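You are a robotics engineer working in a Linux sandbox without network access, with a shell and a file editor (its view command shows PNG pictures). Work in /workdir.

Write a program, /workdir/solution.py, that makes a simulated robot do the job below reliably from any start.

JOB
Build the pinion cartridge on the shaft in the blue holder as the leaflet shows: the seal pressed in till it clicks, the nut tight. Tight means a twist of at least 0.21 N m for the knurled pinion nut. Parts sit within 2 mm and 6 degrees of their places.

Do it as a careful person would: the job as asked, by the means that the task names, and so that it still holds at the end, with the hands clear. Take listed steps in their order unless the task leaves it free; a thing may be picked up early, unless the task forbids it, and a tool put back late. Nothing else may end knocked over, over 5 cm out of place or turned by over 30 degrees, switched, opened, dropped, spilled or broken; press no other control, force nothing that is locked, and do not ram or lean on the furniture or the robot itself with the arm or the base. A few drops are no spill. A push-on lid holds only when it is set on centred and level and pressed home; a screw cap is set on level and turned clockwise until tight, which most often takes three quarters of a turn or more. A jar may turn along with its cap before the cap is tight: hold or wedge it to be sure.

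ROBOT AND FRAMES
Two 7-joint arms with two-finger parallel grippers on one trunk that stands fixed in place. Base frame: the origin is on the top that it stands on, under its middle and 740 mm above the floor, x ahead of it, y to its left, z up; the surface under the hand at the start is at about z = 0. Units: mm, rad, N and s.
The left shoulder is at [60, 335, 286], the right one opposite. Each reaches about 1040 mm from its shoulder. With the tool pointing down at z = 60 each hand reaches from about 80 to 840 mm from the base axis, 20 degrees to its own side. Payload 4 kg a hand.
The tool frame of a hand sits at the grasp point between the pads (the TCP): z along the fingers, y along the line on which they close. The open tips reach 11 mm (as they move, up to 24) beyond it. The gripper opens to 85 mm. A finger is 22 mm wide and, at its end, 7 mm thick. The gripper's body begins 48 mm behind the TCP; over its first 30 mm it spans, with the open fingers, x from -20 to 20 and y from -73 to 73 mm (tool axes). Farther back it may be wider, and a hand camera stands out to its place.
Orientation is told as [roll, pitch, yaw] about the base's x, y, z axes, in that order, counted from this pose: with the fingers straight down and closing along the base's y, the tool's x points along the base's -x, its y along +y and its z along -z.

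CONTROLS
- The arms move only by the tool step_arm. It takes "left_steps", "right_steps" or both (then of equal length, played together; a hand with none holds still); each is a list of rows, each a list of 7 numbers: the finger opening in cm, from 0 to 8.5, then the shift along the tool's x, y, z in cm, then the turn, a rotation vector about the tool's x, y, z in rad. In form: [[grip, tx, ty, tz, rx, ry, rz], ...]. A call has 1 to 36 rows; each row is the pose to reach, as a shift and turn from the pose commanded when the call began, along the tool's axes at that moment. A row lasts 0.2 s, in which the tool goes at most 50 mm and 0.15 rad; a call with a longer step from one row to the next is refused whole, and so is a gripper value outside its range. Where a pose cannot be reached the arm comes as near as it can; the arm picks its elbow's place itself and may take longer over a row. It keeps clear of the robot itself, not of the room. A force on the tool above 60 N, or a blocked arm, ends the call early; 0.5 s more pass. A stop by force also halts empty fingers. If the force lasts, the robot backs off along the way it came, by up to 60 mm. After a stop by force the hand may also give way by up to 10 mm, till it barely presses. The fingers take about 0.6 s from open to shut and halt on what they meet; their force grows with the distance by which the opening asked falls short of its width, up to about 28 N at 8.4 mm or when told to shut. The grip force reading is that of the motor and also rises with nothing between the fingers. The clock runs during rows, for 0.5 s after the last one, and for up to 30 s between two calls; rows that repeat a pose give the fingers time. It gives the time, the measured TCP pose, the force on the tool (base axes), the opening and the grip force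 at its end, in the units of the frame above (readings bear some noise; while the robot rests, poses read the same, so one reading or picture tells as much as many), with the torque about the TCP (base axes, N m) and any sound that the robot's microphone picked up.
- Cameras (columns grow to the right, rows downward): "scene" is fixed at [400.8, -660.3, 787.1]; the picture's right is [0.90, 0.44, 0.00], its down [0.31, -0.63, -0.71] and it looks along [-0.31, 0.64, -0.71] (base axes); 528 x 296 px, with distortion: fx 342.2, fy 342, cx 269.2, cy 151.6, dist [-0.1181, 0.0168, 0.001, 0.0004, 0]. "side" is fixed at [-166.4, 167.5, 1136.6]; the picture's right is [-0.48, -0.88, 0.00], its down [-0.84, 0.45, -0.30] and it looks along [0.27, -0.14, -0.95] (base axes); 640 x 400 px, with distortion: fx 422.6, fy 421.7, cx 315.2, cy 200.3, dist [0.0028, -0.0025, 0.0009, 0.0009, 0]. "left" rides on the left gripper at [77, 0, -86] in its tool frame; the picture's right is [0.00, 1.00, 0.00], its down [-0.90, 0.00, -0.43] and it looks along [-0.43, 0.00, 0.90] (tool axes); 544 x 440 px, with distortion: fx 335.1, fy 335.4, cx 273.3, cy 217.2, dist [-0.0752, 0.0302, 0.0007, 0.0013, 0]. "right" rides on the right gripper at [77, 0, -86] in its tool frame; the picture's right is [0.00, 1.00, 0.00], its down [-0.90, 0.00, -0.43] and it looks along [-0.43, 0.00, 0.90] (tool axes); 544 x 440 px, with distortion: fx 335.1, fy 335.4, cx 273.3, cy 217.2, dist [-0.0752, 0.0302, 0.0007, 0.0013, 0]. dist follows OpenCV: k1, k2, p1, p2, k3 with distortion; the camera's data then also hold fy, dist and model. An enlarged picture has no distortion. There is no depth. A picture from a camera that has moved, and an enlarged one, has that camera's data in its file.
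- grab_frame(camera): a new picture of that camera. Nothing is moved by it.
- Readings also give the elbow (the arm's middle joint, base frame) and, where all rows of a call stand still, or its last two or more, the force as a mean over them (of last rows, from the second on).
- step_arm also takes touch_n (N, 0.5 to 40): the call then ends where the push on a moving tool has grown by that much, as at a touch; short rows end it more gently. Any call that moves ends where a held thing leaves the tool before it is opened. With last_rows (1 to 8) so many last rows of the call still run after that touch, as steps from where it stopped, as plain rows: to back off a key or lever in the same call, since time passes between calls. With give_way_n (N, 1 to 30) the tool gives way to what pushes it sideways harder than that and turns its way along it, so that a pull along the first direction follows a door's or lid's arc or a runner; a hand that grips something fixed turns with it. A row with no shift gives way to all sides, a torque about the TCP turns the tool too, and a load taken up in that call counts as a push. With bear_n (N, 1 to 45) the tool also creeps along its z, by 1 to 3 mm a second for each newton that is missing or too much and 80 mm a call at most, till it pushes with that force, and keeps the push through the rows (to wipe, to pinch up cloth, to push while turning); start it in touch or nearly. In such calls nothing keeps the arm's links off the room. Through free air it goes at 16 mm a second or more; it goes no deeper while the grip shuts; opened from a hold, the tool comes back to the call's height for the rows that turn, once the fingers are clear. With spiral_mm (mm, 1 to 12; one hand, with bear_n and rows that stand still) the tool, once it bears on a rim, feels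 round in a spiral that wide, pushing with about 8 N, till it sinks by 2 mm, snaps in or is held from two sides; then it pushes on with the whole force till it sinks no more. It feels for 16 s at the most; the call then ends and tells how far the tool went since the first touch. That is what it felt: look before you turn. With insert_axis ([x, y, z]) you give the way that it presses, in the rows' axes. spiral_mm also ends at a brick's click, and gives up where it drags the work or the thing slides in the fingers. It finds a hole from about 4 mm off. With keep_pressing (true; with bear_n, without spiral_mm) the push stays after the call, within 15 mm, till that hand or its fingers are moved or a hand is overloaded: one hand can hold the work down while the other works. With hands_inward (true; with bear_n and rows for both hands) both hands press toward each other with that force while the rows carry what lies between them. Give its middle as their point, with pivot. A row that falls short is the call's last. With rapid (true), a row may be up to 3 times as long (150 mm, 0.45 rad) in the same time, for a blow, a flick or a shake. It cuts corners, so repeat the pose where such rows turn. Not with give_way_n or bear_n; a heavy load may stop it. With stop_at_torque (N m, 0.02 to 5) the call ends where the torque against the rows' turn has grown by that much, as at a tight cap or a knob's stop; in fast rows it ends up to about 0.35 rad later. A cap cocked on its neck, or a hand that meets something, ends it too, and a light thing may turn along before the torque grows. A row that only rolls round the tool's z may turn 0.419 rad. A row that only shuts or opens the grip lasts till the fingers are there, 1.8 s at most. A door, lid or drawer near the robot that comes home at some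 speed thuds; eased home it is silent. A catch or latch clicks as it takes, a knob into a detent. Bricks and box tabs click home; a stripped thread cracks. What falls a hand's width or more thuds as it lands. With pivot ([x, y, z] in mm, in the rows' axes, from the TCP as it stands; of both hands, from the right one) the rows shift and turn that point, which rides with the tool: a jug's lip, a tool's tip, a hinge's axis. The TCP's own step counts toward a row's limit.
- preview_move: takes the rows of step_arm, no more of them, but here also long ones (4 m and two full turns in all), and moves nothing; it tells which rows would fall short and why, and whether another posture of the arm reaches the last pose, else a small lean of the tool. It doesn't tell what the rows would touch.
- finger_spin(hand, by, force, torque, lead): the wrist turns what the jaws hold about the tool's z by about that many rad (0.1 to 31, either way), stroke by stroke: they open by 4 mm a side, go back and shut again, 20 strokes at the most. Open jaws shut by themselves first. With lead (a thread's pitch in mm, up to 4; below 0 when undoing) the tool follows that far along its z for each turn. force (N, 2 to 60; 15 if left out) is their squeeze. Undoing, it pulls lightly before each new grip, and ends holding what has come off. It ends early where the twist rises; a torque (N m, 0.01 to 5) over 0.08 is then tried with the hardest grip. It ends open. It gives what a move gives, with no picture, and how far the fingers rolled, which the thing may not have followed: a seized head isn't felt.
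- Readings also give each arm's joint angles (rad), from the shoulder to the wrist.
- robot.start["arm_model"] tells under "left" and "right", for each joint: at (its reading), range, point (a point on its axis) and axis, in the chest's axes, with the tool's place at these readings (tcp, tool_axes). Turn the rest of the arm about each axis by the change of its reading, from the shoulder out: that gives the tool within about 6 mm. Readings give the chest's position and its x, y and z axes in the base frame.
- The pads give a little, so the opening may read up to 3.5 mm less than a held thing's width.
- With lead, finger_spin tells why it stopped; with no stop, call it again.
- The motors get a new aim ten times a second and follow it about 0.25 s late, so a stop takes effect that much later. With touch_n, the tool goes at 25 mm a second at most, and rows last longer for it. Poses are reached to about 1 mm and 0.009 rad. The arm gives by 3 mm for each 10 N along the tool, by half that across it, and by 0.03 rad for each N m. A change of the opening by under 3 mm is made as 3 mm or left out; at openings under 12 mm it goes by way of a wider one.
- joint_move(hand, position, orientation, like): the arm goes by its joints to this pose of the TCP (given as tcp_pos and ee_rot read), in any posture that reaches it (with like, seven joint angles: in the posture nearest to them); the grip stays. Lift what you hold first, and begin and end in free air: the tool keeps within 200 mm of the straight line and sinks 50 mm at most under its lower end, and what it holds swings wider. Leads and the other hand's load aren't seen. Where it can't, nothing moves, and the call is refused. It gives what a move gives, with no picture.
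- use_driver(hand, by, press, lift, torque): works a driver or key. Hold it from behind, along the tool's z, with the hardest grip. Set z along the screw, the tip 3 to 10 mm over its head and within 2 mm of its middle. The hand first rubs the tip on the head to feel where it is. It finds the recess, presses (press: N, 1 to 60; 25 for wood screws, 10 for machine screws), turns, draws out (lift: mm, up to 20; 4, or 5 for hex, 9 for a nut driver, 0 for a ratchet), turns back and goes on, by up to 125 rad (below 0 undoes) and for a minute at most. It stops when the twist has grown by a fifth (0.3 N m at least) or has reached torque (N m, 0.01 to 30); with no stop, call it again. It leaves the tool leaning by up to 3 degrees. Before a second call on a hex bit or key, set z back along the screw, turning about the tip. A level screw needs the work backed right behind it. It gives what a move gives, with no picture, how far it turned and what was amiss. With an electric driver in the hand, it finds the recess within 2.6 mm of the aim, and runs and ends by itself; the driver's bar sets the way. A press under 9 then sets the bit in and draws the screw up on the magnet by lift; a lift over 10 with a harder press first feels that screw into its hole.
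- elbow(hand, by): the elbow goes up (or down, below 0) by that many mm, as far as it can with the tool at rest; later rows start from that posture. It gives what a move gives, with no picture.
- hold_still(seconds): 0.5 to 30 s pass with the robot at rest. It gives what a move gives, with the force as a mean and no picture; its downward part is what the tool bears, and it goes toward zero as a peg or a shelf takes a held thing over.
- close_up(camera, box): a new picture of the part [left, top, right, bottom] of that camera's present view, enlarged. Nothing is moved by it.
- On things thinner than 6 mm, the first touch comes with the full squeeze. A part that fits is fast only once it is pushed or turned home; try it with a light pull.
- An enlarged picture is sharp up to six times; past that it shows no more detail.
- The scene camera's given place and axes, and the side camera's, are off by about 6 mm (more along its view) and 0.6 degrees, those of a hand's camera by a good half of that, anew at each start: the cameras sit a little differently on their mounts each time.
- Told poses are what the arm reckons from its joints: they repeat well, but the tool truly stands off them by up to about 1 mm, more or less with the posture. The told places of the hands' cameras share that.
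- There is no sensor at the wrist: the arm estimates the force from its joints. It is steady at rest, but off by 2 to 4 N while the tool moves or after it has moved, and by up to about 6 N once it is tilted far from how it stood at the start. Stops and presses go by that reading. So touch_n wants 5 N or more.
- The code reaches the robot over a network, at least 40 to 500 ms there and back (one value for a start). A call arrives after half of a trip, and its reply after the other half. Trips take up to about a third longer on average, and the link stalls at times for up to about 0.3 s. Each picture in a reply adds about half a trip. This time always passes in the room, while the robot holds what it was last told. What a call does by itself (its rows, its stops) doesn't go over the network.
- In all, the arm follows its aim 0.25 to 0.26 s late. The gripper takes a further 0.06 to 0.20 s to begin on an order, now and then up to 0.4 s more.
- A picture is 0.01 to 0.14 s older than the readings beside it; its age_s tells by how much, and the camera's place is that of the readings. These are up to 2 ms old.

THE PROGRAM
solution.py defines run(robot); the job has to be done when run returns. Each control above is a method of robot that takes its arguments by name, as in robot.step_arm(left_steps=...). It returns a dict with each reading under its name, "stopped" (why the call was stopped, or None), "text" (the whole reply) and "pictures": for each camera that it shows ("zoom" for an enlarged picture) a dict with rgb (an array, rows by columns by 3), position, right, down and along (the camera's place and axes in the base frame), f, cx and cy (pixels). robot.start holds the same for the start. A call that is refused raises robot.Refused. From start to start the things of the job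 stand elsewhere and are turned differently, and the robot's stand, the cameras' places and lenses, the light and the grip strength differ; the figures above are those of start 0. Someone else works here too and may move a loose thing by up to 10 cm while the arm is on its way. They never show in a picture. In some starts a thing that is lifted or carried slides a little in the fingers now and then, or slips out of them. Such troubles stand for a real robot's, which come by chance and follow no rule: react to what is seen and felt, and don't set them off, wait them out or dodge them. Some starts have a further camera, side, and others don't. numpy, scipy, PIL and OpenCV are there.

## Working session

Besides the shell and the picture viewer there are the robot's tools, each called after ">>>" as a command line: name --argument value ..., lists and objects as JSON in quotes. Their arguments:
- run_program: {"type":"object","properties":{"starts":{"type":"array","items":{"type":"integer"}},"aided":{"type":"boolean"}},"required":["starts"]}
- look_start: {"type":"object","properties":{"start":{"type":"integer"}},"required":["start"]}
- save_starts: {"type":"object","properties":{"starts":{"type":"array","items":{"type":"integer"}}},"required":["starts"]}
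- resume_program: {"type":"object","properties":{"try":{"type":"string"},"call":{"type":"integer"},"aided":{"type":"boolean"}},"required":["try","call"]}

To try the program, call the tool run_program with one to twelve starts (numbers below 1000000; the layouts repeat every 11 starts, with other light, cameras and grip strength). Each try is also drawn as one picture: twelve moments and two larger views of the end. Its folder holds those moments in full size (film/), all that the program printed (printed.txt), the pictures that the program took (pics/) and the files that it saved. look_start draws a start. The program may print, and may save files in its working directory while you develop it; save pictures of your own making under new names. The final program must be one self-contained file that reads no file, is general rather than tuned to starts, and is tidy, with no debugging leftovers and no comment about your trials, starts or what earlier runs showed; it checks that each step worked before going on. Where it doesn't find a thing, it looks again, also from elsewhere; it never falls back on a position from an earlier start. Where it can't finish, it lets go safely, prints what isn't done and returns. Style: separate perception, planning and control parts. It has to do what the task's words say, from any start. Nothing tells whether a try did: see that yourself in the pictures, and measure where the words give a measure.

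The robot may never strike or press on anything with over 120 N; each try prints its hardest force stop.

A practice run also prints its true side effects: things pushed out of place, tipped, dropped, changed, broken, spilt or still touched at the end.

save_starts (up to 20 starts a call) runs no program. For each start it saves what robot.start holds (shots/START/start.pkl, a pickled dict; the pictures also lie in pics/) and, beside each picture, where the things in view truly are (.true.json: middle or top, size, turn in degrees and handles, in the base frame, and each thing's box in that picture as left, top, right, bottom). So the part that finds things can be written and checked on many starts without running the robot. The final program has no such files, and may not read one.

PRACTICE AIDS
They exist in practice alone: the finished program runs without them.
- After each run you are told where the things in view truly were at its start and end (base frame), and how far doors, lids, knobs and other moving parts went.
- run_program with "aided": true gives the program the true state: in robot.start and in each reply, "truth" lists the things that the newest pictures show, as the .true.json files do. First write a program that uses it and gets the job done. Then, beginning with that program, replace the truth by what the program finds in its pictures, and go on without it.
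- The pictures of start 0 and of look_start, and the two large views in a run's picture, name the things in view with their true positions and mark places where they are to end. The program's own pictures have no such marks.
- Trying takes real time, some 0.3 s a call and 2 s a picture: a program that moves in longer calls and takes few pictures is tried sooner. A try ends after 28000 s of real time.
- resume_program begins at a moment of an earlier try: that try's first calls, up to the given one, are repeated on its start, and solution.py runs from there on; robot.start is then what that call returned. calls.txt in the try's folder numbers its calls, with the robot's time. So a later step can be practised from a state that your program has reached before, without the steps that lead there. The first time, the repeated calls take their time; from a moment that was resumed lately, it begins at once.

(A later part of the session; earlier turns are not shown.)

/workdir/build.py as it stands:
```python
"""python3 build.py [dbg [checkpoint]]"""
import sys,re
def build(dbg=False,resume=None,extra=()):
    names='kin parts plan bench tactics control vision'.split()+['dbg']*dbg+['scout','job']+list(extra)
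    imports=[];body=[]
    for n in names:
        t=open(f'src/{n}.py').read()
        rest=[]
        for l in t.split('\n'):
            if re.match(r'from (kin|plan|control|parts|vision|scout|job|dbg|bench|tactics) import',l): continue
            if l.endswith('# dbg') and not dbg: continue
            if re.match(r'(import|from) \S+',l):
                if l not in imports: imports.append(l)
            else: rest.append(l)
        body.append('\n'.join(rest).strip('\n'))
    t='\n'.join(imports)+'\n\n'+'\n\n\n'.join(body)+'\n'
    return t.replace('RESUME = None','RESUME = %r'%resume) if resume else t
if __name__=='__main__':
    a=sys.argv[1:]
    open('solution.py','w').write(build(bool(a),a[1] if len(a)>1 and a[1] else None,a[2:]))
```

```bash
cd /workdir && cat fake3.py && cat src/exp14.py && cat lg.py mr.py vt.py lathe.py && nproc && free -g
```

```text
"""Kinematic dry run of a layout with perception patched out; dumps the planner where no route is found."""
import sys, os, types, numpy as np, time, pickle, json, glob
from fake import *
L=int(sys.argv[1]); seed=int(sys.argv[2]) if len(sys.argv)>2 else 0
r=Fake(L); T={t['name']:t for t in r.start['truth']}
for s in (L,L+11,L+22):
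    for f in glob.glob(f'shots/{s}/pics/*.true.json'):
        for t in json.load(open(f))['things']: T.setdefault(t['name'],t)
for f in glob.glob('runs/*/ck_1.pk'):
    if int(f.split('start')[1].split('/')[0])%11==L:
        ck=pickle.load(open(f,'rb')); T.setdefault('pinion shaft',dict(centre=list(ck['tip']))); CK=ck['first']; break
else: CK={}
d=f'/tmp/fake{L}_{seed}'; os.makedirs(d,exist_ok=True); os.chdir(d); os.system('rm -f *.pkl *.pk log.txt')
m=types.ModuleType('solution'); sys.modules['solution']=m; exec(compile(open('/workdir/solution.py').read(),'solution.py','exec'),m.__dict__)
m.locate=lambda view,rings,near,*a,**k: m.Sighting(np.array(near,float),np.zeros(2),1.0,np.ones(len(rings)))
m.has_tints=lambda *a: True
m.Arm.holds=lambda *a: True
def grasp(s,p,l): s.grip(p.gripped); s.part,s.lean=p,l
m.Arm.grasp=grasp
m.nut_truth=lambda *a: ''
rs=np.random.default_rng(seed)
m.hole_phase=lambda *a:(0.0,1)
m.spline_phase=lambda *a:(0.0,1)
def search(self,parts,views=0):
    b=self.bench
    if b.tip is None:
        self.planner.random=np.random.default_rng(seed)
        b.note_holder(np.array(T['pinion shaft']['centre'][:2] if 'pinion shaft' in T else (170.,30.)),0.)
    for p in parts:
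        if p not in b.places: b.note(p,np.array(T[m.NAMES[p]]['centre'][:2]+[p.shelf],float) if m.NAMES[p] in T else CK[p.name])
m.Scout.search=search
route=m.Planner.route; cnt=[0,0,0.]
def spied(self,hand,goal,shape,posts):
    t=time.time(); legs=route(self,hand,goal,shape,posts); cnt[0]+=1; cnt[2]+=time.time()-t
    if legs is None:
        cnt[1]+=1; pickle.dump((self.posture,self.room,self.strip,self.floor,hand,goal,shape,posts),open(f'fail{cnt[1]}.pk','wb'))
    return legs
m.Planner.route=spied
Fake.finger_spin=lambda s,**k: dict(s.r,stopped='twist',**{'fingers rolled':0.1})
old=Fake.step_arm
Fake.step_arm=lambda s,**k: dict(old(s,**k),heard='snap')
jm=Fake.joint_move; trav=[0,0.,0.]
def joint_move(s,hand,position,orientation,like):
    trav[0]+=1; trav[1]+=np.abs(np.array(like)-s.r[hand+'_joint angles']).max(); trav[2]=max(trav[2],position[2]); return jm(s,hand,position,orientation,like)
Fake.joint_move=joint_move
m.run(r); print('L',L,'routes',cnt[0],'failed',cnt[1],'cpu',round(cnt[2]),'joint moves',trav[0],'rad',round(trav[1]),'top',round(trav[2]))
CONFIGS = [  # lean, width, hold, bite, squeeze, play
    (30, 50, -1.5, .6, 18, 8), (30, 50, -1.5, .6, 4, 8), (30, 50, -1, 1.2, 18, 8), (30, 50, -1, 1.2, 4, 8), (30, 50, -2, 0, 18, 8),
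    (30, 50, -.5, 1.8, 18, 8), (30, 50, -.5, 1.8, 4, 8), (20, 50, -1.5, .6, 18, 8), (20, 50, -1, 1.2, 18, 8), (38, 50, -1.5, .8, 18, 8), (38, 50, -1.5, .8, 4, 8),
    (10, 50, -1.5, .6, 18, 8), (-15, 50, -1.5, .6, 18, 8), (2, 50, -1.5, .6, 18, 8)]
FLAT = [(0, 42, -1.5, .5, 3, 8), (0, 42, -4, .5, 3, 8), (0, 42, -7, .5, 3, 8), (0, 42, -4, .5, 1.5, 8), (0, 42, -7, .5, 18, 8), (0, 42, 0, .5, 2, 8),
        (10, 42, -3, .2, 3, 8), (20, 42, -3, .2, 3, 8), (5, 42, -3, .2, 3, 8)]


def trials(job, robot, base, configs):
    bench, T = job.bench, robot.truth
    arm = job.arms['left']
    for lean, width, hold, bite, squeeze, play in configs:
        part = replace(base, width=width, hold=hold, bite=bite, squeeze=squeeze, play=play)
        out = []
        try:
            job.planner.whim = 0.3
            arm, st = job.scout.take(job.tactics.on_bench(arm.hand, part, bench.places[part], [np.radians(lean)]), part.opening)
            job.sight_loose(arm, part, 14)
            t = T[NAMES[part]]
            if t['tilt'] > 5:
                break
            aim = bench.places[part] + hold_offset(st.turns[0], st.lean, part)
            arm.move(aim + 8 * UP)
            f0 = arm.force[2]
            arm.follow(arm.line(aim, speed=15))
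            out += ['dz', arm.tcp[2] - aim[2], 'F', arm.force[2] - f0]
            arm.aim = aim
            arm.opening = width - squeeze
            arm.call('step_arm', **{arm.hand + '_steps': [[arm.opening / 10, 0, 0, 0, 0, 0, 0]] * 2})
            out += ['w', arm.width, 'dz', arm.tcp[2] - aim[2], 'F', arm.force[2] - f0, 'gf', arm.reading[arm.hand + '_grip_force']]
            arm.follow(arm.line(aim + 14 * UP, speed=30))
            out += ['lift', arm.width]
            a = arm.aim.copy()
            arm.follow([(a + d * UP, arm.aim_axes) for d in (20, 0, 20, 0, 0)])
            arm.call('hold_still', seconds=4)
            robot.grab_frame(camera=arm.hand)
            out += ['shaken', arm.width, T[NAMES[part]]['foot_top_z'], T[NAMES[part]]['tilt']]
            arm.feel(aim + 0.5 * UP)
            arm.grip(part.opening)
            arm.rise(aim[2] + 40)
        except Trouble as e:
            out += [str(e)]
        log('TRIAL', (lean, width, hold, squeeze), *out)


def run(robot):
    robot = spy(robot)
    job = Job(robot)
    resume(job, robot, list(job.steps()))
    trials(job, robot, LARGE_CONE, CONFIGS)
    b, part = job.bench, SLINGER
    arm, _ = job.fetch(part)
    for spot in b.free_spots(part, b.first_places[part] * [1, 1, 0]):
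        if job.tactics.on_bench(arm.hand, part, spot + 8 * UP, [arm.lean]) and job.tactics.on_bench('left', part.lying_flat(), spot, [0]):
            break
    job.set_down(arm, spot + 8 * UP)
    b.note(part, spot)
    trials(job, robot, SLINGER, FLAT)
import sys,re,glob
r,_,s=sys.argv[1].partition('_'); f=glob.glob('runs/%03d_start%s/log.txt'%(int(r),s or '*'))[0]; a=sys.argv[2] if len(sys.argv)>2 else ''; b=sys.argv[3] if len(sys.argv)>3 and sys.argv[3] else 'ZZZZ'; calls=len(sys.argv)>4
on=False
for l in open(f):
    if not on and re.search(a,l): on=True
    elif on and re.search(b,l): break
    if on and (calls or not l.startswith('  ')) and not re.search('hold_still|close_up|grab_frame',l):
        l=re.sub(r'(\.\d\d\d)\d+',r'\1',l.rstrip()); l=re.sub(r'; the commanded pose.*?(\||$)','',l).replace('step_arm ','').replace(', ',',').replace('the force on the tool changed by as much as was asked','touch')
        print(l[:330])
import re,sys,glob,pickle,os
from mont import *
def rundir(run):
    a,_,b=str(run).partition('_')
    return glob.glob('runs/%03d_start%s'%(int(a),b or '*'))[0]
def load_run(run):
    run=rundir(run)
    out={}
    num=lambda f:int(re.search(r'\d+',os.path.basename(f)).group())
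    pics=sorted([g for g in glob.glob(run+'/pics/*.png') if num(g)>0],key=num); vs=sorted(glob.glob(run+'/v*.pkl'),key=num)
    for f,g in zip(vs[::-1],pics[::-1]):
        p=pickle.load(open(f,'rb')); p['rgb']=cv2.imread(g)[:,:,::-1].copy(); out[num(f)]=p
    out=dict(sorted(out.items()))
    return out
if __name__=='__main__':
    o=load_run(sys.argv[1]); pat=sys.argv[2] if len(sys.argv)>2 else ''
    import re
    o={n:p for n,p in o.items() if re.search(pat,'%d %s'%(n,p['tag']))}
    cols=int(sys.argv[3]) if len(sys.argv)>3 else 4; w=int(sys.argv[4]) if len(sys.argv)>4 else 408
    mont([p['rgb'] for p in o.values()],cols,size=(w,int(w*440/544)),labels=['%d %s'%(n,p['tag']) for n,p in o.items()])
import sys; sys.path.insert(0,'/workdir/src')
from mr import *; from vision import *
def view_of(p,mount=np.zeros(6)):
    h=p['camera']
    if h not in HANDS: return View(p)
    return View(p,camera_pose(np.array(p['reading'][h+'_tcp_pos']),from_rpy(p['reading'][h+'_ee_rot']),mount))
def draw(im,v,rings,s,col=(255,0,255)):
    for r,z in rings:
        uv=v.project((r*circle(36)+z*UP)@tilted(s.tilt).T+s.foot)
        for u in uv: cv2.circle(im,(int(round(u[0]*8)),int(round(u[1]*8))),4,col,-1,cv2.LINE_AA,3)
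import pickle, sys; from mont import *; from ld import *; from base import *
from scipy import ndimage as ndi
def lathe(pic,c,rs,zs,n=180):
    im=cv2.GaussianBlur(pic['rgb'].astype(np.float32),(0,0),.9); im=np.sqrt(im+5)
    gx=cv2.Sobel(im,cv2.CV_32F,1,0)/8; gy=cv2.Sobel(im,cv2.CV_32F,0,1)/8
    a=np.linspace(0,2*np.pi,n,endpoint=False)
    out=np.zeros((len(zs),len(rs)))
    for i,z in enumerate(zs):
        P=np.stack([c[0]+rs[:,None]*np.cos(a),c[1]+rs[:,None]*np.sin(a),np.full((len(rs),n),z)],-1)
        uv=project(pic,P.reshape(-1,3)).reshape(len(rs),n,2).astype(np.float32)
        t=np.roll(uv,-1,1)-np.roll(uv,1,1); t/=np.linalg.norm(t,axis=2,keepdims=True)
        X=cv2.remap(gx,uv[...,0],uv[...,1],cv2.INTER_LINEAR); Y=cv2.remap(gy,uv[...,0],uv[...,1],cv2.INTER_LINEAR)
        gn=np.linalg.norm(X*t[...,1:]-Y*t[...,:1],axis=2); gt=np.linalg.norm(X*t[...,:1]+Y*t[...,1:],axis=2)
        e=np.clip(gn-3*gt,0,None); out[i]=(e/(e+.12)).mean(1)
    return out
def measure(pic,c,rmax,z0,z1,k=14):
    c=np.array(c[:2],float); v=c-pic['position'][:2]; v/=np.linalg.norm(v); s=np.array([-v[1],v[0]])
    rs=np.arange(4,rmax,.25); zs=np.arange(z0,z1,.5)
    for st,n in((.5,7),(.125,3)):
        ds=np.arange(-n,n+1)*st; sc=[(lathe(pic,c+s*d,rs,zs,90)**4).sum() for d in ds]; c=c+s*ds[np.argmax(sc)]
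    rs=np.arange(4,rmax,.1); zs=np.arange(z0,z1,.1); L=lathe(pic,c,rs,zs)
    pk=np.argwhere((L==ndi.maximum_filter(L,(9,7)))); pk=sorted(pk,key=lambda p:-L[p[0],p[1]])[:k]
    return c,[(round(rs[j],1),round(zs[i],1),round(L[i,j],2)) for i,j in pk]
if __name__=='__main__':
    o=pickle.load(open('runs/007_start0/geo1.pkl','rb')); d,T=load(0)
    for (n,ov),pic in o.items():
        if n.startswith('shaft'):
            if n=='shaftlow': continue
            c,pk=measure(pic,(180,-30),18,25,138,22)
        else:
            t=T[n]; c,pk=measure(pic,t['centre'],t['size'][0]/2+2,t['foot_top_z'][0]-6,t['foot_top_z'][1]+6,9)
        print(n,ov,c.round(1),' '.join('(%.1f,%.1f|%.2f)'%p for p in sorted(pk,key=lambda p:-p[1])))
2
               total        used        free      shared  buff/cache   available
Mem:               3           0           3           0           0           3
Swap:              0           0           0
```

```bash
cd /workdir && python3 build.py dbg && for L in 0 1; do (timeout 500 python3 fake3.py $L > /tmp/f$L.txt 2>&1 &) ; done; sleep 100; tail -n 8 /tmp/f0.txt /tmp/f1.txt
```

```text
==> /tmp/f0.txt <==
Trying to fit the brass shim: no arm can get there.
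Trying to fit the brass shim: no arm can get there.
Trying to fit the brass shim: no arm can get there.
Trying to fit the brass shim: no arm can get there.
Trying to fit the brass shim: no arm can get there.
Trying to fit the brass shim: no arm can get there.
Not done: fit the brass shim, fit the large bearing cone, fit the large bearing cup, fit the spacer sleeve, fit the bearing cage, fit the small bearing cup, fit the small bearing cone, fit the oil slinger, fit the oil seal, press the seal in, fit the drive flange, fit the washer, fit the nut, tighten the nut.
L 0 routes 9 failed 0 cpu 1 joint moves 18 rad 10 top 233

==> /tmp/f1.txt <==
```

```bash
cd /workdir && head -40 /tmp/fake0_0/log.txt | cut -c1-260; cat /tmp/f1.txt; cat fake.py; diff old/src_039b/tactics.py src/tactics.py | head -150
```

```text
===== DONE find the holder and the parts ck 1 call 0 t 0.0 cpu 1
RELAY None
   1 joint_move right  t 0.0 [219.7, -30.0, 180.7] [-0.0, 0.524, -0.0] F [0.0, 0.0, 0.0] w 85.1 0.0 
   2 step_arm right  t 0.0 [219.7, -30.0, 180.7] [0.0, 0.524, 0.0] F [0.0, 0.0, 0.0] w 85.0 0.0 
   3 hold_still right {'seconds': 0.5} t 0.0 [219.7, -30.0, 180.7] [0.0, 0.524, 0.0] F [0.0, 0.0, 0.0] w 85.0 0.0 
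   4 close_up {'camera': 'right', 'box': [197, 149, 350, 272]} calibrate brass shim
calib [180.0, -30.0, 132.0] 1.0
   5 step_arm right  t 0.0 [218.4, -35.2, 181.4] [-0.293, 0.441, -0.616] F [0.0, 0.0, 0.0] w 85.0 0.0 
   6 hold_still right {'seconds': 0.5} t 0.0 [218.4, -35.2, 181.4] [-0.293, 0.441, -0.616] F [0.0, 0.0, 0.0] w 85.0 0.0 
   7 close_up {'camera': 'right', 'box': [227, 173, 319, 248]} calibrate brass shim
calib [180.0, -30.0, 132.0] 1.0
   8 step_arm right  t 0.0 [219.7, -30.0, 180.7] [0.001, 0.524, 0.0] F [0.0, 0.0, 0.0] w 85.0 0.0 
   9 step_arm right  t 0.0 [218.4, -24.8, 181.4] [0.294, 0.44, 0.616] F [0.0, 0.0, 0.0] w 85.0 0.0 
   10 hold_still right {'seconds': 0.5} t 0.0 [218.4, -24.8, 181.4] [0.294, 0.44, 0.616] F [0.0, 0.0, 0.0] w 85.0 0.0 
   11 close_up {'camera': 'right', 'box': [227, 173, 319, 248]} calibrate brass shim
calib [180.0, -30.0, 132.0] 1.0
   12 step_arm right  t 0.0 [219.7, -65.0, 180.6] [0.001, 0.524, 0.0] F [0.0, 0.0, 0.0] w 85.0 0.0 
   13 hold_still right {'seconds': 0.5} t 0.0 [219.7, -65.0, 180.6] [0.001, 0.524, 0.0] F [0.0, 0.0, 0.0] w 85.0 0.0 
   14 close_up {'camera': 'right', 'box': [299, 173, 391, 248]} calibrate brass shim
calib [180.0, -30.0, 132.0] 1.0
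   15 step_arm right  t 0.0 [219.7, 5.0, 180.7] [0.001, 0.524, 0.0] F [0.0, 0.0, 0.0] w 85.0 0.0 
   16 hold_still right {'seconds': 0.5} t 0.0 [219.7, 5.0, 180.7] [0.001, 0.524, 0.0] F [0.0, 0.0, 0.0] w 85.0 0.0 
   17 close_up {'camera': 'right', 'box': [155, 173, 247, 248]} calibrate brass shim
calib [180.0, -30.0, 132.0] 1.0
   18 step_arm right  t 0.0 [233.9, -30.1, 245.2] [0.001, 0.524, 0.0] F [0.0, 0.0, 0.0] w 85.0 0.0 
   19 hold_still right {'seconds': 0.5} t 0.0 [233.9, -30.1, 245.2] [0.001, 0.524, 0.0] F [0.0, 0.0, 0.0] w 85.0 0.0 
   20 close_up {'camera': 'right', 'box': [228, 162, 319, 236]} calibrate brass shim
calib [180.0, -30.0, 132.0] 1.0
calibrated right 6 [0.0, 0.0, 0.0, 0.0, 0.0, 0.0] [180.0, -30.0, 132.0] 6
   21 step_arm right  t 0.0 [233.9, -30.1, 245.2] [0.001, 0.524, 0.0] F [0.0, 0.0, 0.0] w 60.0 0.0 
   22 joint_move right  t 0.0 [113.2, -22.8, 182.0] [-0.316, 0.832, -0.643] F [0.0, 0.0, 0.0] w 60.0 0.0 
   23 joint_move right  t 0.0 [59.4, 232.9, 92.8] [-0.0, 0.628, -1.047] F [0.0, 0.0, 0.0] w 60.0 0.0 
   24 hold_still right {'seconds': 0.5} t 0.0 [59.4, 232.9, 92.8] [-0.0, 0.628, -1.047] F [0.0, 0.0, 0.0] w 60.0 0.0 
   25 close_up {'camera': 'right', 'box': [196, 229, 351, 354]} sight_loose brass shim
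loose [57.0, 237.0, 15.0] 1.0 [1.0, 1.0]
TROUBLE fit the brass shim no arm can get there
   26 step_arm right  t 0.0 [59.4, 232.9, 195.0] [0.0, 0.628, -1.047] F [0.0, 0.0, 0.0] w 60.0 0.0 
RELAY None
   27 joint_move right  t 0.0 [181.1, 196.3, 133.0] [0.052, 0.538, -1.323] F [0.0, 0.0, 0.0] w 60.0 0.0 
   28 joint_move right  t 0.0 [59.4, 232.9, 92.8] [-0.0, 0.628, -1.047] F [0.0, 0.0, 0.0] w 60.0 0.0 
"""Kinematic stand-in, only to catch errors before a real try."""
import sys, os, runpy, numpy as np
sys.path.insert(0,'/workdir/src'); sys.path.insert(0,'/workdir')
from kin import *; from ld import load
class Refused(Exception): pass
class Fake:
    Refused=Refused
    def __init__(s,n):
        d,T=load(n); T={**load((n+11)%22)[1],**T}; s.start=dict(d,truth=list(T.values())); s.r=dict(s.start,text='',stopped=None); s.r.pop('pictures')
        s.K={h:Kinematics(d['arm_model'][h],d['chest position']) for h in HANDS}
    def put(s,h,p,R,q):
        q,e=s.K[h].solve(q,p,R,8)
        if e[0]>1 or s.K[h].slack(q)[0]<0: print('FAKE: unreachable',h,p.round(),e,q.round(2))
        s.r={**s.r,h+'_tcp_pos':p.round(1).tolist(),h+'_ee_rot':to_rpy(R).round(3).tolist(),h+'_joint angles':q[0].round(3).tolist(),'stopped':None}
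    def step_arm(s,**k):
        for h in HANDS:
            if h+'_steps' in k:
                p0,R0=np.array(s.r[h+'_tcp_pos']),from_rpy(s.r[h+'_ee_rot']); last=np.zeros(7)
                assert len(k[h+'_steps'])<=36
                for row in k[h+'_steps']:
                    row=np.array(row); assert np.linalg.norm((row-last)[1:4])<=5 and np.linalg.norm((row-last)[4:])<=.42; last=row
                    s.put(h,p0+R0@row[1:4]*10,R0@rot(row[4:]),s.r[h+'_joint angles']); s.r[h+'_gripper_width']=row[0]*10
        return s.r
    def joint_move(s,hand,position,orientation,like): s.put(hand,np.array(position),from_rpy(orientation),like); return s.r
    def grab_frame(s,camera): return {'pictures':{camera:s.start['pictures'][camera]}}
    def close_up(s,camera,box): return {'pictures':{'zoom':s.start['pictures'][camera]}}
    def hold_still(s,**k): return s.r
    def finger_spin(s,**k): return s.r
if __name__=='__main__':
    r=Fake(int(sys.argv[1])); os.makedirs('/tmp/fake',exist_ok=True); os.chdir('/tmp/fake'); os.system('rm -f *.pkl log.txt')
    import types; m=types.ModuleType('solution'); sys.modules['solution']=m; exec(compile(open('/workdir/solution.py').read(),'solution.py','exec'),m.__dict__)
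    if len(sys.argv)>2: m.locate=lambda view,rings,near,*a,**k: m.Sighting(np.array(near,float),np.zeros(2),1.0,np.ones(len(rings)))
    m.run(r); print('ok')
3a4
> CRAMPED_LEANS = np.radians([30, 36, 42, 48])
9c10
< PRESS_OPENING = 42.0
---
> HOOK_DEPTH = 4.0
36a38,46
>     def cornered(self, hand, corners, yaws, leans, opening, posts, twists=0):
>         """Stances with the lower corners of the leaning finger tips about these points, turned there by twists."""
>         def waypoints(axes, leans):
>             turns = rot(np.broadcast_to(twists, len(corners))[:, None] * UP) @ axes
>             return (corners - 2.5 * unit(turns[..., 0] * [1, 1, 0]) + PAD_HALF_WIDTH * turns[..., 0]
>                     - tip_reach(opening) * turns[..., 2]), turns
>         return self.planner.stances(hand, yaws, leans, waypoints, hand_balls(opening), posts,
>                                     lambda leans: 12 * np.abs(leans - LOOK_LEANS[0]))
> 
42c52,57
<         return self.upright(hand, part, foot, (part.height - part.hold + 45, 15, 0), yaws, leans, posts)
---
>         rises = (part.height - part.hold + 45, 15, 0)
>         if part.heading is None:
>             return self.upright(hand, part, foot, rises, yaws, leans, posts)
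>         # From its side, a part comes up with the end on top over which the wrist leans.
>         return [replace(stance, cost=stance.cost + 10 * (stance.lean * np.cos(stance.yaw - part.heading) < 0))
>                 for stance in self.upright(hand, part, foot, rises, part.heading + np.array([0, np.pi]), leans, posts)]
67c82
<         """One hand's stances to take a part from foot to the shaft."""
---
>         """One hand's stances to take a part from foot: to the shaft, or, if it has fallen over, to be tipped up."""
69,70c84,87
<         return self.best_hand([self.followed(self.on_bench(hand, part, foot, leans),
<                                              self.on_shaft(hand, part, ALL_YAWS, leans)) for hand in HANDS], ready)
---
>         options = [self.on_bench(hand, part, foot, leans) for hand in HANDS]
>         return self.best_hand(options if part.turn else [
>             takes and self.followed(takes, self.on_shaft(hand, part, ALL_YAWS, leans))
>             for hand, takes in zip(HANDS, options)], ready)
74,75c91,93
<         return self.best_hand([self.followed(self.on_bench(hand, part, self.bench.places[part], leans),
<                                              self.on_bench(hand, part, spot, leans)) for hand in HANDS], ready)
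---
>         options = [self.on_bench(hand, part, self.bench.places[part], leans) for hand in HANDS]
>         return self.best_hand([takes and self.followed(takes, self.on_bench(hand, part, spot, leans))
>                                for hand, takes in zip(HANDS, options)], ready)
79,80c97,112
<         for spot in self.bench.free_spots(part, self.bench.places[part])[:60:3]:
<             stances = self.carry(part, spot, ready) and self.shift(part, spot, SHIFT_LEANS, ready)
---
>         for spot in self.bench.free_spots(part, self.bench.places[part])[:48:4]:
>             stances = self.shift(part, spot, SHIFT_LEANS, ready)
>             if stances and self.carry(part, spot, ready):
>                 return stances, spot
>         return [], None
> 
>     def drag(self, part, ready):
>         """Stances that hook the shut finger tips into the bore of a hemmed-in part, and a spot to draw it to."""
>         foot, posts = self.bench.places[part], self.bench.all_posts(without=part)
>         for spot in self.bench.free_spots(part, foot)[:40:2]:
>             room = post_gap(np.linspace(foot, spot, 16) + UP, posts).min(1)
>             if room.min() < min(room[0] - 1, part.radius + 4) or not self.carry(part, spot, ready):
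>                 continue
>             corners = np.array([foot + 45 * UP, foot, spot, spot + 45 * UP]) + (part.height - HOOK_DEPTH) * UP
>             yaws = np.arctan2(*(spot - foot)[1::-1]) + np.radians(np.arange(-60, 61, 15))
>             stances = self.best_hand([self.cornered(hand, corners, yaws, CRAMPED_LEANS, 0, posts) for hand in HANDS], ready)
84a117,132
>     def settle(self, hand, part, lean):
>         """Stances to lower a fallen part, taken at this lean, tipped up till it touches the bench; and the spot."""
>         lean -= np.sign(lean) * np.radians(part.turn)
>         tipped, foot = replace(part, hold=2.5, bite=1.5, height=30, heading=None), self.bench.last_places[part]
>         for spot in [*self.bench.free_spots(part, foot, 45)[:12:3], *self.bench.free_spots(part, foot)[:40:2], foot]:
>             stances = self.on_bench(hand, tipped, spot, [lean])
>             if stances:
>                 return stances, spot
>         return [], None
> 
>     def above(self, part, ready):
>         """Stances with the camera above a loose part."""
>         corners = self.bench.places[part] + np.outer([part.height + 55], UP)
>         return self.best_hand([self.cornered(hand, corners, ALL_YAWS, CRAMPED_LEANS, 60, self.bench.all_posts())
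>                                for hand in HANDS], ready)
> 
87,96c135,137
<         heights, twists = np.broadcast_arrays(heights, twists)
< 
<         def waypoints(axes, leans):
<             turns = rot(twists[:, None] * UP) @ axes
<             corners = self.bench.axis + heights[:, None] * UP - 2.5 * unit(turns[..., 0] * [1, 1, 0])
<             return corners + PAD_HALF_WIDTH * turns[..., 0] - tip_reach(opening) * turns[..., 2], turns
<         posts = np.vstack([self.bench.posts(), self.bench.shaft_posts()])
<         return [stance for hand in hands for stance in self.planner.stances(
<             hand, ALL_YAWS, LOOK_LEANS, waypoints, hand_balls(max(opening, PRESS_OPENING)), posts,
<             lambda leans: 12 * np.abs(leans - LOOK_LEANS[0]))]
---
>         corners, posts = self.bench.axis + np.outer(heights, UP), np.vstack([self.bench.posts(), self.bench.shaft_posts()[:1]])
>         return [stance for hand in hands
>                 for stance in self.cornered(hand, corners, ALL_YAWS, LOOK_LEANS, opening, posts, twists)]
```

```bash
cd /workdir && cat t22.py; cat /tmp/f1.txt; diff old/src_039b/plan.py src/plan.py; diff old/src_039b/bench.py src/bench.py; diff old/src_039b/parts.py src/parts.py | head -80
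```

```text
import sys,pickle,time,json,glob; sys.path.insert(0,'src')
from tactics import *
NAMES = dict(zip(LEAFLET_ORDER, ['brass depth shim', 'large bearing cone', 'large bearing cup', 'black spacer sleeve', 'red bearing cage', 'small bearing cup', 'small bearing cone', 'black oil slinger', 'green oil seal', 'splined drive flange', 'pinion washer', 'knurled pinion nut']))
SH={9:(170,30),0:(180,-30),1:(180,-430),2:(120,-20),3:(170,30),4:(180,-330),5:(120,30),6:(120,30),8:(120,30),7:(170,-20),10:(170,-20)}
def setup(L):
    T={}
    for s in (L,L+11,L+22):
        for f in glob.glob(f'shots/{s}/pics/*.true.json'):
            for t in json.load(open(f))['things']: T.setdefault(t['name'],t)
    pl=Planner(pickle.load(open(f'shots/{L}/start.pkl','rb'))); b=Bench(pl); t=Tactics(pl,b)
    b.note_holder(np.array(T['pinion shaft']['centre'][:2] if 'pinion shaft' in T else SH[L],float),0.)
    for p,n in NAMES.items():
        if n in T: b.note(p,np.append(T[n]['centre'][:2],p.shelf))
    b.close_survey()
    return pl,b,t
if __name__=='__main__':
  for L in range(11):
    pl,b,t=setup(L); out=[]; t0=time.time()
    for p in LEAFLET_ORDER:
        if p not in b.places: out.append('?'); continue
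        st=t.carry(p,b.places[p],{'left'}); tag=''
        if not st:
            st,spot=t.relay(p,{'left'}); tag='R' if st else 'NONE'
            if st:
                s=min(t.carry(p,spot,{'left'}),key=pl.effort); tag+='(%s%d)'%(s.hand[0],round(np.degrees(s.lean)))
        if st:
            s=min(st,key=pl.effort); tag+='%s%d:%.1f'%(s.hand[0],round(np.degrees(s.lean)),s.cost)
        out.append(tag); b.forget(p); b.fitted.append(p); b.update()
    print(L,b.tip[:2],*out,'%.0fs'%(time.time()-t0))
76c76
<         self.fixed_posts = np.vstack([TRUNK_POSTS] + [(*k.shoulder[:2], 48, 0, 290) for k in self.arms.values()])
---
>         self.fixed_posts = np.vstack([TRUNK_POSTS] + [(*k.shoulder[:2], 59, 0, 290) for k in self.arms.values()])
20a21
>         self.dropped = set()        # parts that may have fallen over
32a34
>         self.places.pop(part, None)
36a39,41
>     def as_it_lies(self, part):
>         return next(known for known in self.places if known == part)
> 
104,105c109,113
<     def free_spots(self, part, near):
<         """Bare spots among the laid-out parts with room for this one, the nearest first."""
---
>     def all_posts(self, without=None):
>         return np.vstack([self.posts(without), self.rib_posts(), self.planner.tower, self.planner.fixed_posts])
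> 
>     def free_spots(self, part, near, room=22):
>         """Bare spots among the laid-out parts with this much room round the part, the nearest first."""
108d115
<         posts = np.vstack([self.posts(without=part), self.rib_posts(), self.planner.tower, self.planner.fixed_posts])
110c117
<                       & (post_gap(spots, posts).min(1) > part.radius + 22)]
---
>                       & (post_gap(spots, self.all_posts(without=part)).min(1) > part.radius + room)]
1a2
> import numpy as np
26a28,33
>     outline: tuple = ()     # corners of its side view
>     band: tuple = ()        # heights between which it has its width
>     underside: tuple = ()   # circular edges that show when it is upside down, if they differ
>     slant: float = 90.0     # degrees by which its axis is off the upright when it lies on its side
>     turn: float = 0.0       # degrees by which it has to be tipped, if it has fallen over
>     heading: float = None   # where its top points, if it lies on its side
51a59,74
>     @property
>     def side_view(self):
>         """For each circle of its outline as it lies on its side: radius, way along the bench from the grip, height."""
>         radii, along = (np.array(self.outline) - (0, np.mean(self.band))).T
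>         sin, cos = np.sin(np.radians(self.slant)), np.cos(np.radians(self.slant))
>         return np.column_stack([radii, along * sin, along * cos + (radii * sin - along * cos).max()])
> 
>     def on_its_side(self, heading):
>         radii, along, heights = self.side_view.T
>         return replace(self, radius=np.hypot(radii, along).max(), height=(heights + radii).max(), bite=3.7,
>                        hold=np.interp(0, along, heights) - 8, leans=(45, 35, 55, -25, -15, -35), turn=75,
>                        heading=heading)
> 
>     def upside_down(self):
>         return replace(self, rings=self.underside, hold=self.height - self.band[1] + 3, bite=2, leans=(-45,), turn=106)
> 
61c84,85
<                   bite=1.2, play=8, gate=70, likeness=0.45)
---
>                   bite=1.2, play=8, gate=70, likeness=0.45,
>                   outline=((25, 0), (25, 2.5), (19.4, 14), (16.6, 16)), band=(0, 2.5))
63c87,88
<                  rings=((19.97, 13), (25.03, 13)), tints=((22.5, 13, 'grey'),), leeway=0.4, likeness=0.6)
---
>                  rings=((19.97, 13), (25.03, 13)), tints=((22.5, 13, 'grey'),), leeway=0.4, likeness=0.6,
>                  outline=((26, 0), (26, 13)), band=(0, 13))
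65c90,91
<               rings=((13.68, 22), (16.2, 22)), tints=((14.8, 22, 'grey'),), leeway=0.4, likeness=0.63)
---
>               rings=((13.68, 22), (16.2, 22)), tints=((14.8, 22, 'grey'),), leeway=0.4, likeness=0.63,
>               outline=((16.5, 0), (16.5, 22)), band=(0, 22))
68c94
<             leeway=0.4)
---
>             leeway=0.4, outline=((41, 0), (41, 8), (29.5, 8), (29.5, 59)), band=(8, 51), slant=102.7)
70c96,97
<                  rings=((20.45, 12), (23.05, 12)), tints=((21.7, 12, 'grey'),), hover=102.5, leeway=0.2, likeness=0.76)
---
>                  rings=((20.45, 12), (23.05, 12)), tints=((21.7, 12, 'grey'),), hover=102.5, leeway=0.2, likeness=0.76,
>                  outline=((23.5, 0), (23.5, 12)), band=(0, 12))
72c99,100
<                   rings=((11, 15.7), (22.75, 15.7)), tints=((14, 15, 'grey'),), gate=115, likeness=0.58)
---
>                   rings=((11, 15.7), (22.75, 15.7)), tints=((14, 15, 'grey'),), gate=115, likeness=0.58,
>                   outline=((18, 0), (22.6, 12), (22.6, 15.5)), band=(8, 15.5), slant=70)
77c105,106
<             rings=((20, 10), (28, 10)), tints=((24, 10, 'green'),), squeeze=13, soft=True, leeway=0.4)
---
>             rings=((20, 10), (28, 10)), tints=((24, 10, 'green'),), squeeze=13, soft=True, leeway=0.4,
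>             outline=((28, 0), (28, 10)), band=(0, 10))
80c109,110
<               bite=2.5, leeway=0.4, likeness=0.52)
---
>               bite=2.5, leeway=0.4, likeness=0.52,
>               outline=((18, 0), (18, 15), (28, 15), (28, 25)), band=(15, 25))
84c114,115
<            rings=((7.26, 16), (15.1, 16)), tints=((11, 16, 'brass'),), bite=3.5, leeway=0.4)
---
>            rings=((7.26, 16), (15.1, 16)), tints=((11, 16, 'brass'),), bite=3.5, leeway=0.4,
>            outline=((11.5, 0), (11.5, 3), (16, 3), (16, 16)), band=(3, 16))
```

```bash
cd /workdir && cat /tmp/f1.txt; cat t36.py t37.py; ls runs | tail -40
```

```text
from t22 import *
pl,b,t=setup(1); p=LARGE_CONE
b.forget(SHIM); b.fitted.append(SHIM); b.update()
t0=time.time(); print(len(t.above(p,{'left'})),time.time()-t0)
print(t.relay(p,{'left'}),time.time()-t0)
st,spot=t.drag(p,{'left'}); print(spot,time.time()-t0,[(s.hand,round(s.yaw,2),round(s.lean,2),round(s.cost,1)) for s in st[:6]])
for L in (0,1,2,6,7):
    pl,b,t=setup(L)
    for p in (LARGE_CONE,SLEEVE,CAGE,NUT):
        out=[]
        foot=b.places[p]
        for v in [p.upside_down()]+[p.on_its_side(h) for h in np.arange(4)*1.6]:
            b.note(v,foot); t0=time.time(); st=t.carry(v,foot,{'left'}); tag=''
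            if not st:
                st,spot=t.relay(v,{'left'}); tag='R'
            s=min(st,key=pl.effort) if st else None
            if s and not tag and not t.settle(s.hand,v,s.lean)[0]: tag='NOSETTLE'
            out.append(tag+('%s%d:%.1f(%.0fs)'%(s.hand[0],np.degrees(s.lean).round(),s.cost,time.time()-t0) if s else 'NONE(%.0fs)'%(time.time()-t0)))
        b.note(p,foot); print(L,p.name,foot,*out)
from t22 import *
import re
pl,b,t=setup(1)
lines=open('runs/039_start133/log.txt').read().split('\n')
for i,l in enumerate(lines):
    if 'fell short' in l or 'did not get' in l:
        m=re.search(r'(left|right).*t [\d.]+ (\[.*?\]) (\[.*?\]) F.* w ([\d.]+)',lines[i-1])
        if not m: continue
        tcp,ax=np.array(eval(m[2])),from_rpy(eval(m[3])); sh=hand_balls(float(m[4]))
        c=tcp+sh[:,:3]@ax.T; g=post_gap(c,pl.fixed_posts[-1:])[:,0]-sh[:,3]; g2=np.linalg.norm(c-pl.arms['right'].shoulder,axis=1)-58-sh[:,3]
        print(m[1],tcp,m[3],'gap %.1f'%g.min(),sh[g.argmin()],np.round(c[g.argmin()]),'shoulder %.1f'%g2.min(),lines[i-1].split('w ')[-1][:150])
029_start112
030_start112
031_start112
031_start116
031_start117
031_start120
032_start112
032_start116
033_start112
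033_start116
033_start120
034_start111
035_start121
035_start122
035_start123
035_start124
035_start125
035_start126
035_start127
035_start128
035_start129
035_start130
035_start131
036_start128
037_start123
038_start123
039_start132
039_start133
039_start134
039_start135
039_start136
039_start137
039_start138
039_start139
039_start140
039_start141
039_start142
039_start143
040_start136
041_start136
```

```bash
cd /workdir && python3 lg.py 39_133 'ck 2 ' '' c | head -80 | cut -c1-260
```

```text
===== DONE fit the brass shim ck 2 call 82 t 115.7 cpu 25
RELAY [154.78,-204.86,0.0]
   83 left  t 122.1 [181.9,-426.0,195.1] [-0.002,0.527,1.045] F [-0.3,0.4,-0.3] w 51.9 0.0
   84 joint_move left  t 128.9 [257.2,-393.9,335.2] [0.523,-0.016,2.993] F [-1.2,0.4,-0.1] w 51.9 0.1
85 joint_move REFUSED it found no way there; nothing moved
   86 left  t 136.8 [167.7,-365.5,136.9] [0.143,-0.347,-2.667] F [1.5,1.1,0.9] w 51.9 0.1
   87 left  t 138.9 [152.2,-351.0,99.3] [0.045,-0.354,-2.517] F [0.8,0.3,1.1] w 51.9 0.1
take failed the left arm fell short on its way [1.3,0.98,-0.0,1.07,-0.38,0.98,-1.8]
   88 joint_move left  t 140.7 [286.6,-345.8,137.9] [0.105,-0.316,-2.272] F [-0.4,-0.1,0.5] w 51.9 0.0
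89 joint_move REFUSED it found no way there; nothing moved
   90 left  t 145.2 [153.4,-345.2,87.1] [0.004,-0.347,-2.435] F [-0.2,0.2,0.3] w 51.9 0.0
take failed the left arm fell short on its way [1.48,1.0,0.41,1.08,-0.77,1.09,-1.6]
   91 joint_move left  t 147.4 [262.3,-375.2,108.5] [0.227,-0.298,-2.358] F [-1.2,0.7,0.1] w 51.9 0.0
92 joint_move REFUSED it found no way there; nothing moved
   93 left  t 152.3 [153.4,-347.1,84.6] [0.016,-0.347,-2.433] F [-0.2,-0.1,-0.9] w 51.9 0.1
take failed the left arm fell short on its way [1.13,1.02,-0.41,1.06,0.04,0.94,-2.04]
   94 joint_move left  t 154.6 [291.5,-368.7,255.0] [0.489,-0.26,-2.845] F [-0.9,0.7,1.2] w 51.9 0.1
   95 joint_move left  t 161.6 [242.3,-367.2,145.4] [0.384,0.484,1.686] F [-0.2,-0.4,1.7] w 51.9 0.1
96 joint_move REFUSED it found no way there; nothing moved
   97 left  t 169.5 [156.1,-344.6,88.7] [0.04,0.525,0.799] F [1.2,-0.6,0.5] w 51.9 0.2
   98 left  t 170.4 [156.4,-344.8,89.3] [0.038,0.525,0.799] F [0.4,-0.4,1.5] w 51.9 0.1
take failed the left arm fell short on its way [1.22,0.97,-0.0,1.19,-0.64,0.9,1.61]
99 joint_move REFUSED it found no way there; nothing moved
   100 left  t 171.7 [155.9,-346.0,89.0] [0.03,0.524,0.785] F [-1.3,-0.5,0.8] w 51.9 0.0
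take failed the left arm fell short on its way [1.03,1.01,-0.41,1.18,-0.19,0.81,1.34]
TROUBLE fit the large bearing cone no arm can get there
   101 left  t 172.5 [155.7,-345.4,90.4] [0.03,0.524,0.785] F [-1.4,0.0,0.5] w 51.9 0.0
RELAY [154.78,-204.86,0.0]
   102 joint_move left  t 178.9 [224.6,-309.3,157.3] [0.126,0.578,1.162] F [-0.9,-0.5,0.5] w 51.9 0.0
103 joint_move REFUSED it found no way there; nothing moved
   104 left  t 186.8 [186.2,-319.6,102.0] [0.11,0.532,0.962] F [1.2,0.6,-0.8] w 51.9 0.0
   105 left  t 192.8 [154.8,-337.5,85.9] [0.019,0.527,0.747] F [0.5,1.2,0.6] w 51.9 0.0
take failed the left arm fell short on its way [1.42,0.99,0.42,1.2,-1.01,1.07,1.79]
   106 joint_move left  t 197.4 [261.5,-325.2,265.3] [0.738,0.162,2.585] F [-0.1,1.7,-0.7] w 51.9 0.1
107 joint_move REFUSED it found no way there; nothing moved
   108 left  t 205.2 [236.6,-335.5,185.3] [0.583,-0.251,2.951] F [-1.4,-0.3,-0.8] w 51.9 0.0
   109 left  t 213.0 [196.1,-341.5,122.4] [0.255,-0.419,-2.854] F [1.2,0.4,1.1] w 51.9 0.0
   110 left  t 219.6 [152.9,-343.3,87.4] [0.023,-0.368,-2.489] F [1.2,-0.1,0.5] w 51.9 0.0
take failed the left arm fell short on its way [1.66,1.1,0.89,1.09,-1.18,1.3,-1.45]
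   111 joint_move left  t 222.3 [295.9,-347.4,234.5] [0.318,-0.401,-2.248] F [-1.8,1.2,-1.0] w 51.9 0.1
112 joint_move REFUSED it found no way there; nothing moved
   113 left  t 230.2 [190.0,-344.1,122.7] [0.092,-0.328,-2.388] F [0.1,-1.1,0.5] w 51.9 0.2
   114 left  t 234.9 [153.2,-343.1,89.9] [0.016,-0.338,-2.433] F [-1.5,0.1,0.6] w 51.9 0.1
take failed the left arm fell short on its way [0.97,1.15,-0.88,1.05,0.57,1.01,-2.33]
   115 joint_move left  t 236.3 [252.0,-377.5,99.3] [0.218,-0.312,-2.501] F [-0.8,0.4,0.1] w 51.9 0.1
116 joint_move REFUSED it found no way there; nothing moved
   117 left  t 244.1 [155.5,-347.3,80.9] [0.025,-0.34,-2.602] F [0.4,0.6,-0.9] w 51.9 0.0
   118 left  t 245.9 [150.1,-345.8,81.9] [0.005,-0.344,-2.613] F [-0.6,0.6,-0.4] w 51.9 0.1
pick left -2.618 -0.349 8.549 [0.99,1.17,-0.87,0.95,0.51,1.11,-2.1]
    truth 120 [[146.0,-348.0,8.0],-88.0,0,[0.0,16.0]]
loose [146.04,-347.74,-0.11] 0.79 [0.75,0.800,0.819]
   121 left  t 248.0 [150.1,-345.7,81.9] [0.005,-0.344,-2.613] F [-0.7,0.6,-0.5] w 51.9 0.1
TROUBLE fit the large bearing cone the left hand did not get to its aim: None
   122 left  t 250.0 [149.5,-344.7,195.3] [0.008,-0.344,-2.613] F [0.4,1.3,2.0] w 51.9 0.0
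RELAY [129.78,-179.86,0.0]
   123 joint_move left  t 260.6 [418.0,-490.7,493.2] [1.253,0.991,-3.039] F [0.4,2.7,-1.4] w 51.9 0.0
   124 joint_move left  t 264.0 [454.8,-422.9,395.1] [-0.702,0.82,0.791] F [-0.6,1.3,0.6] w 51.9 0.0
125 joint_move REFUSED it found no way there; nothing moved
   126 left  t 271.4 [154.8,-349.4,89.2] [-0.017,0.532,0.702] F [0.3,-0.1,0.2] w 51.9 0.1
take failed the left arm fell short on its way [1.22,0.97,0.0,1.17,2.5,-0.91,-1.55]
   127 joint_move left  t 273.5 [212.6,-288.5,229.0] [-0.087,0.913,0.558] F [-1.3,0.8,0.2] w 51.9 0.1
128 joint_move REFUSED it found no way there; nothing moved
   129 left  t 281.2 [155.2,-340.6,95.5] [0.007,0.564,0.696] F [0.4,0.7,-1.1] w 51.9 0.0
take failed the left arm fell short on its way [1.42,0.99,0.42,1.18,2.14,-1.07,-1.37]
   130 joint_move left  t 283.7 [301.1,-423.0,538.8] [-1.201,0.672,0.107] F [0.3,2.6,-0.6] w 51.9 0.1
   131 joint_move left  t 287.3 [388.0,-499.7,320.0] [-1.089,0.614,0.595] F [-1.2,1.5,-0.6] w 51.9 0.0
132 joint_move REFUSED it found no way there; nothing moved
take failed joint_move was refused: it found no way there; nothing moved [0.86,1.15,-0.88,1.15,0.4,0.85,0.97]
133 joint_move REFUSED it found no way there; nothing moved
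take failed joint_move was refused: it found no way there; nothing moved [0.84,1.12,-0.9,1.27,0.53,0.71,0.69]
   134 joint_move left  t 293.2 [468.2,-304.8,496.7] [-0.675,0.564,0.976] F [0.7,0.4,-0.9] w 51.9 0.0
135 joint_move REFUSED it found no way there; nothing moved
   136 left  t 301.0 [315.8,-361.5,267.8] [-0.277,0.501,0.857] F [0.8,1.2,0.5] w 51.9 0.0
   137 left  t 308.8 [160.1,-348.2,95.5] [-0.019,0.52,0.712] F [-0.4,-1.0,1.7] w 51.9 0.2
   138 left  t 309.8 [154.9,-347.6,90.7] [-0.01,0.525,0.707] F [-0.3,-0.2,2.9] w 51.9 0.1
take failed the left arm fell short on its way [1.61,1.11,0.9,1.19,-1.38,1.33,1.88]
TROUBLE fit the large bearing cone no arm can get there
   139 left  t 311.3 [155.6,-346.7,194.8] [-0.011,0.524,0.709] F [-1.8,1.4,0.2] w 51.9 0.2
RELAY [129.78,-179.86,0.0]
   140 joint_move right  t 318.5 [124.7,-694.0,321.1] [0.0,-0.002,-0.845] F [0.6,-1.9,0.0] w 85.3 0.0Traceback (most recent call last):
  File "/workdir/lg.py", line 9, in <module>
    print(l[:330])
    ~~~~~^^^^^^^^^
BrokenPipeError: [Errno 32] Broken pipe
```

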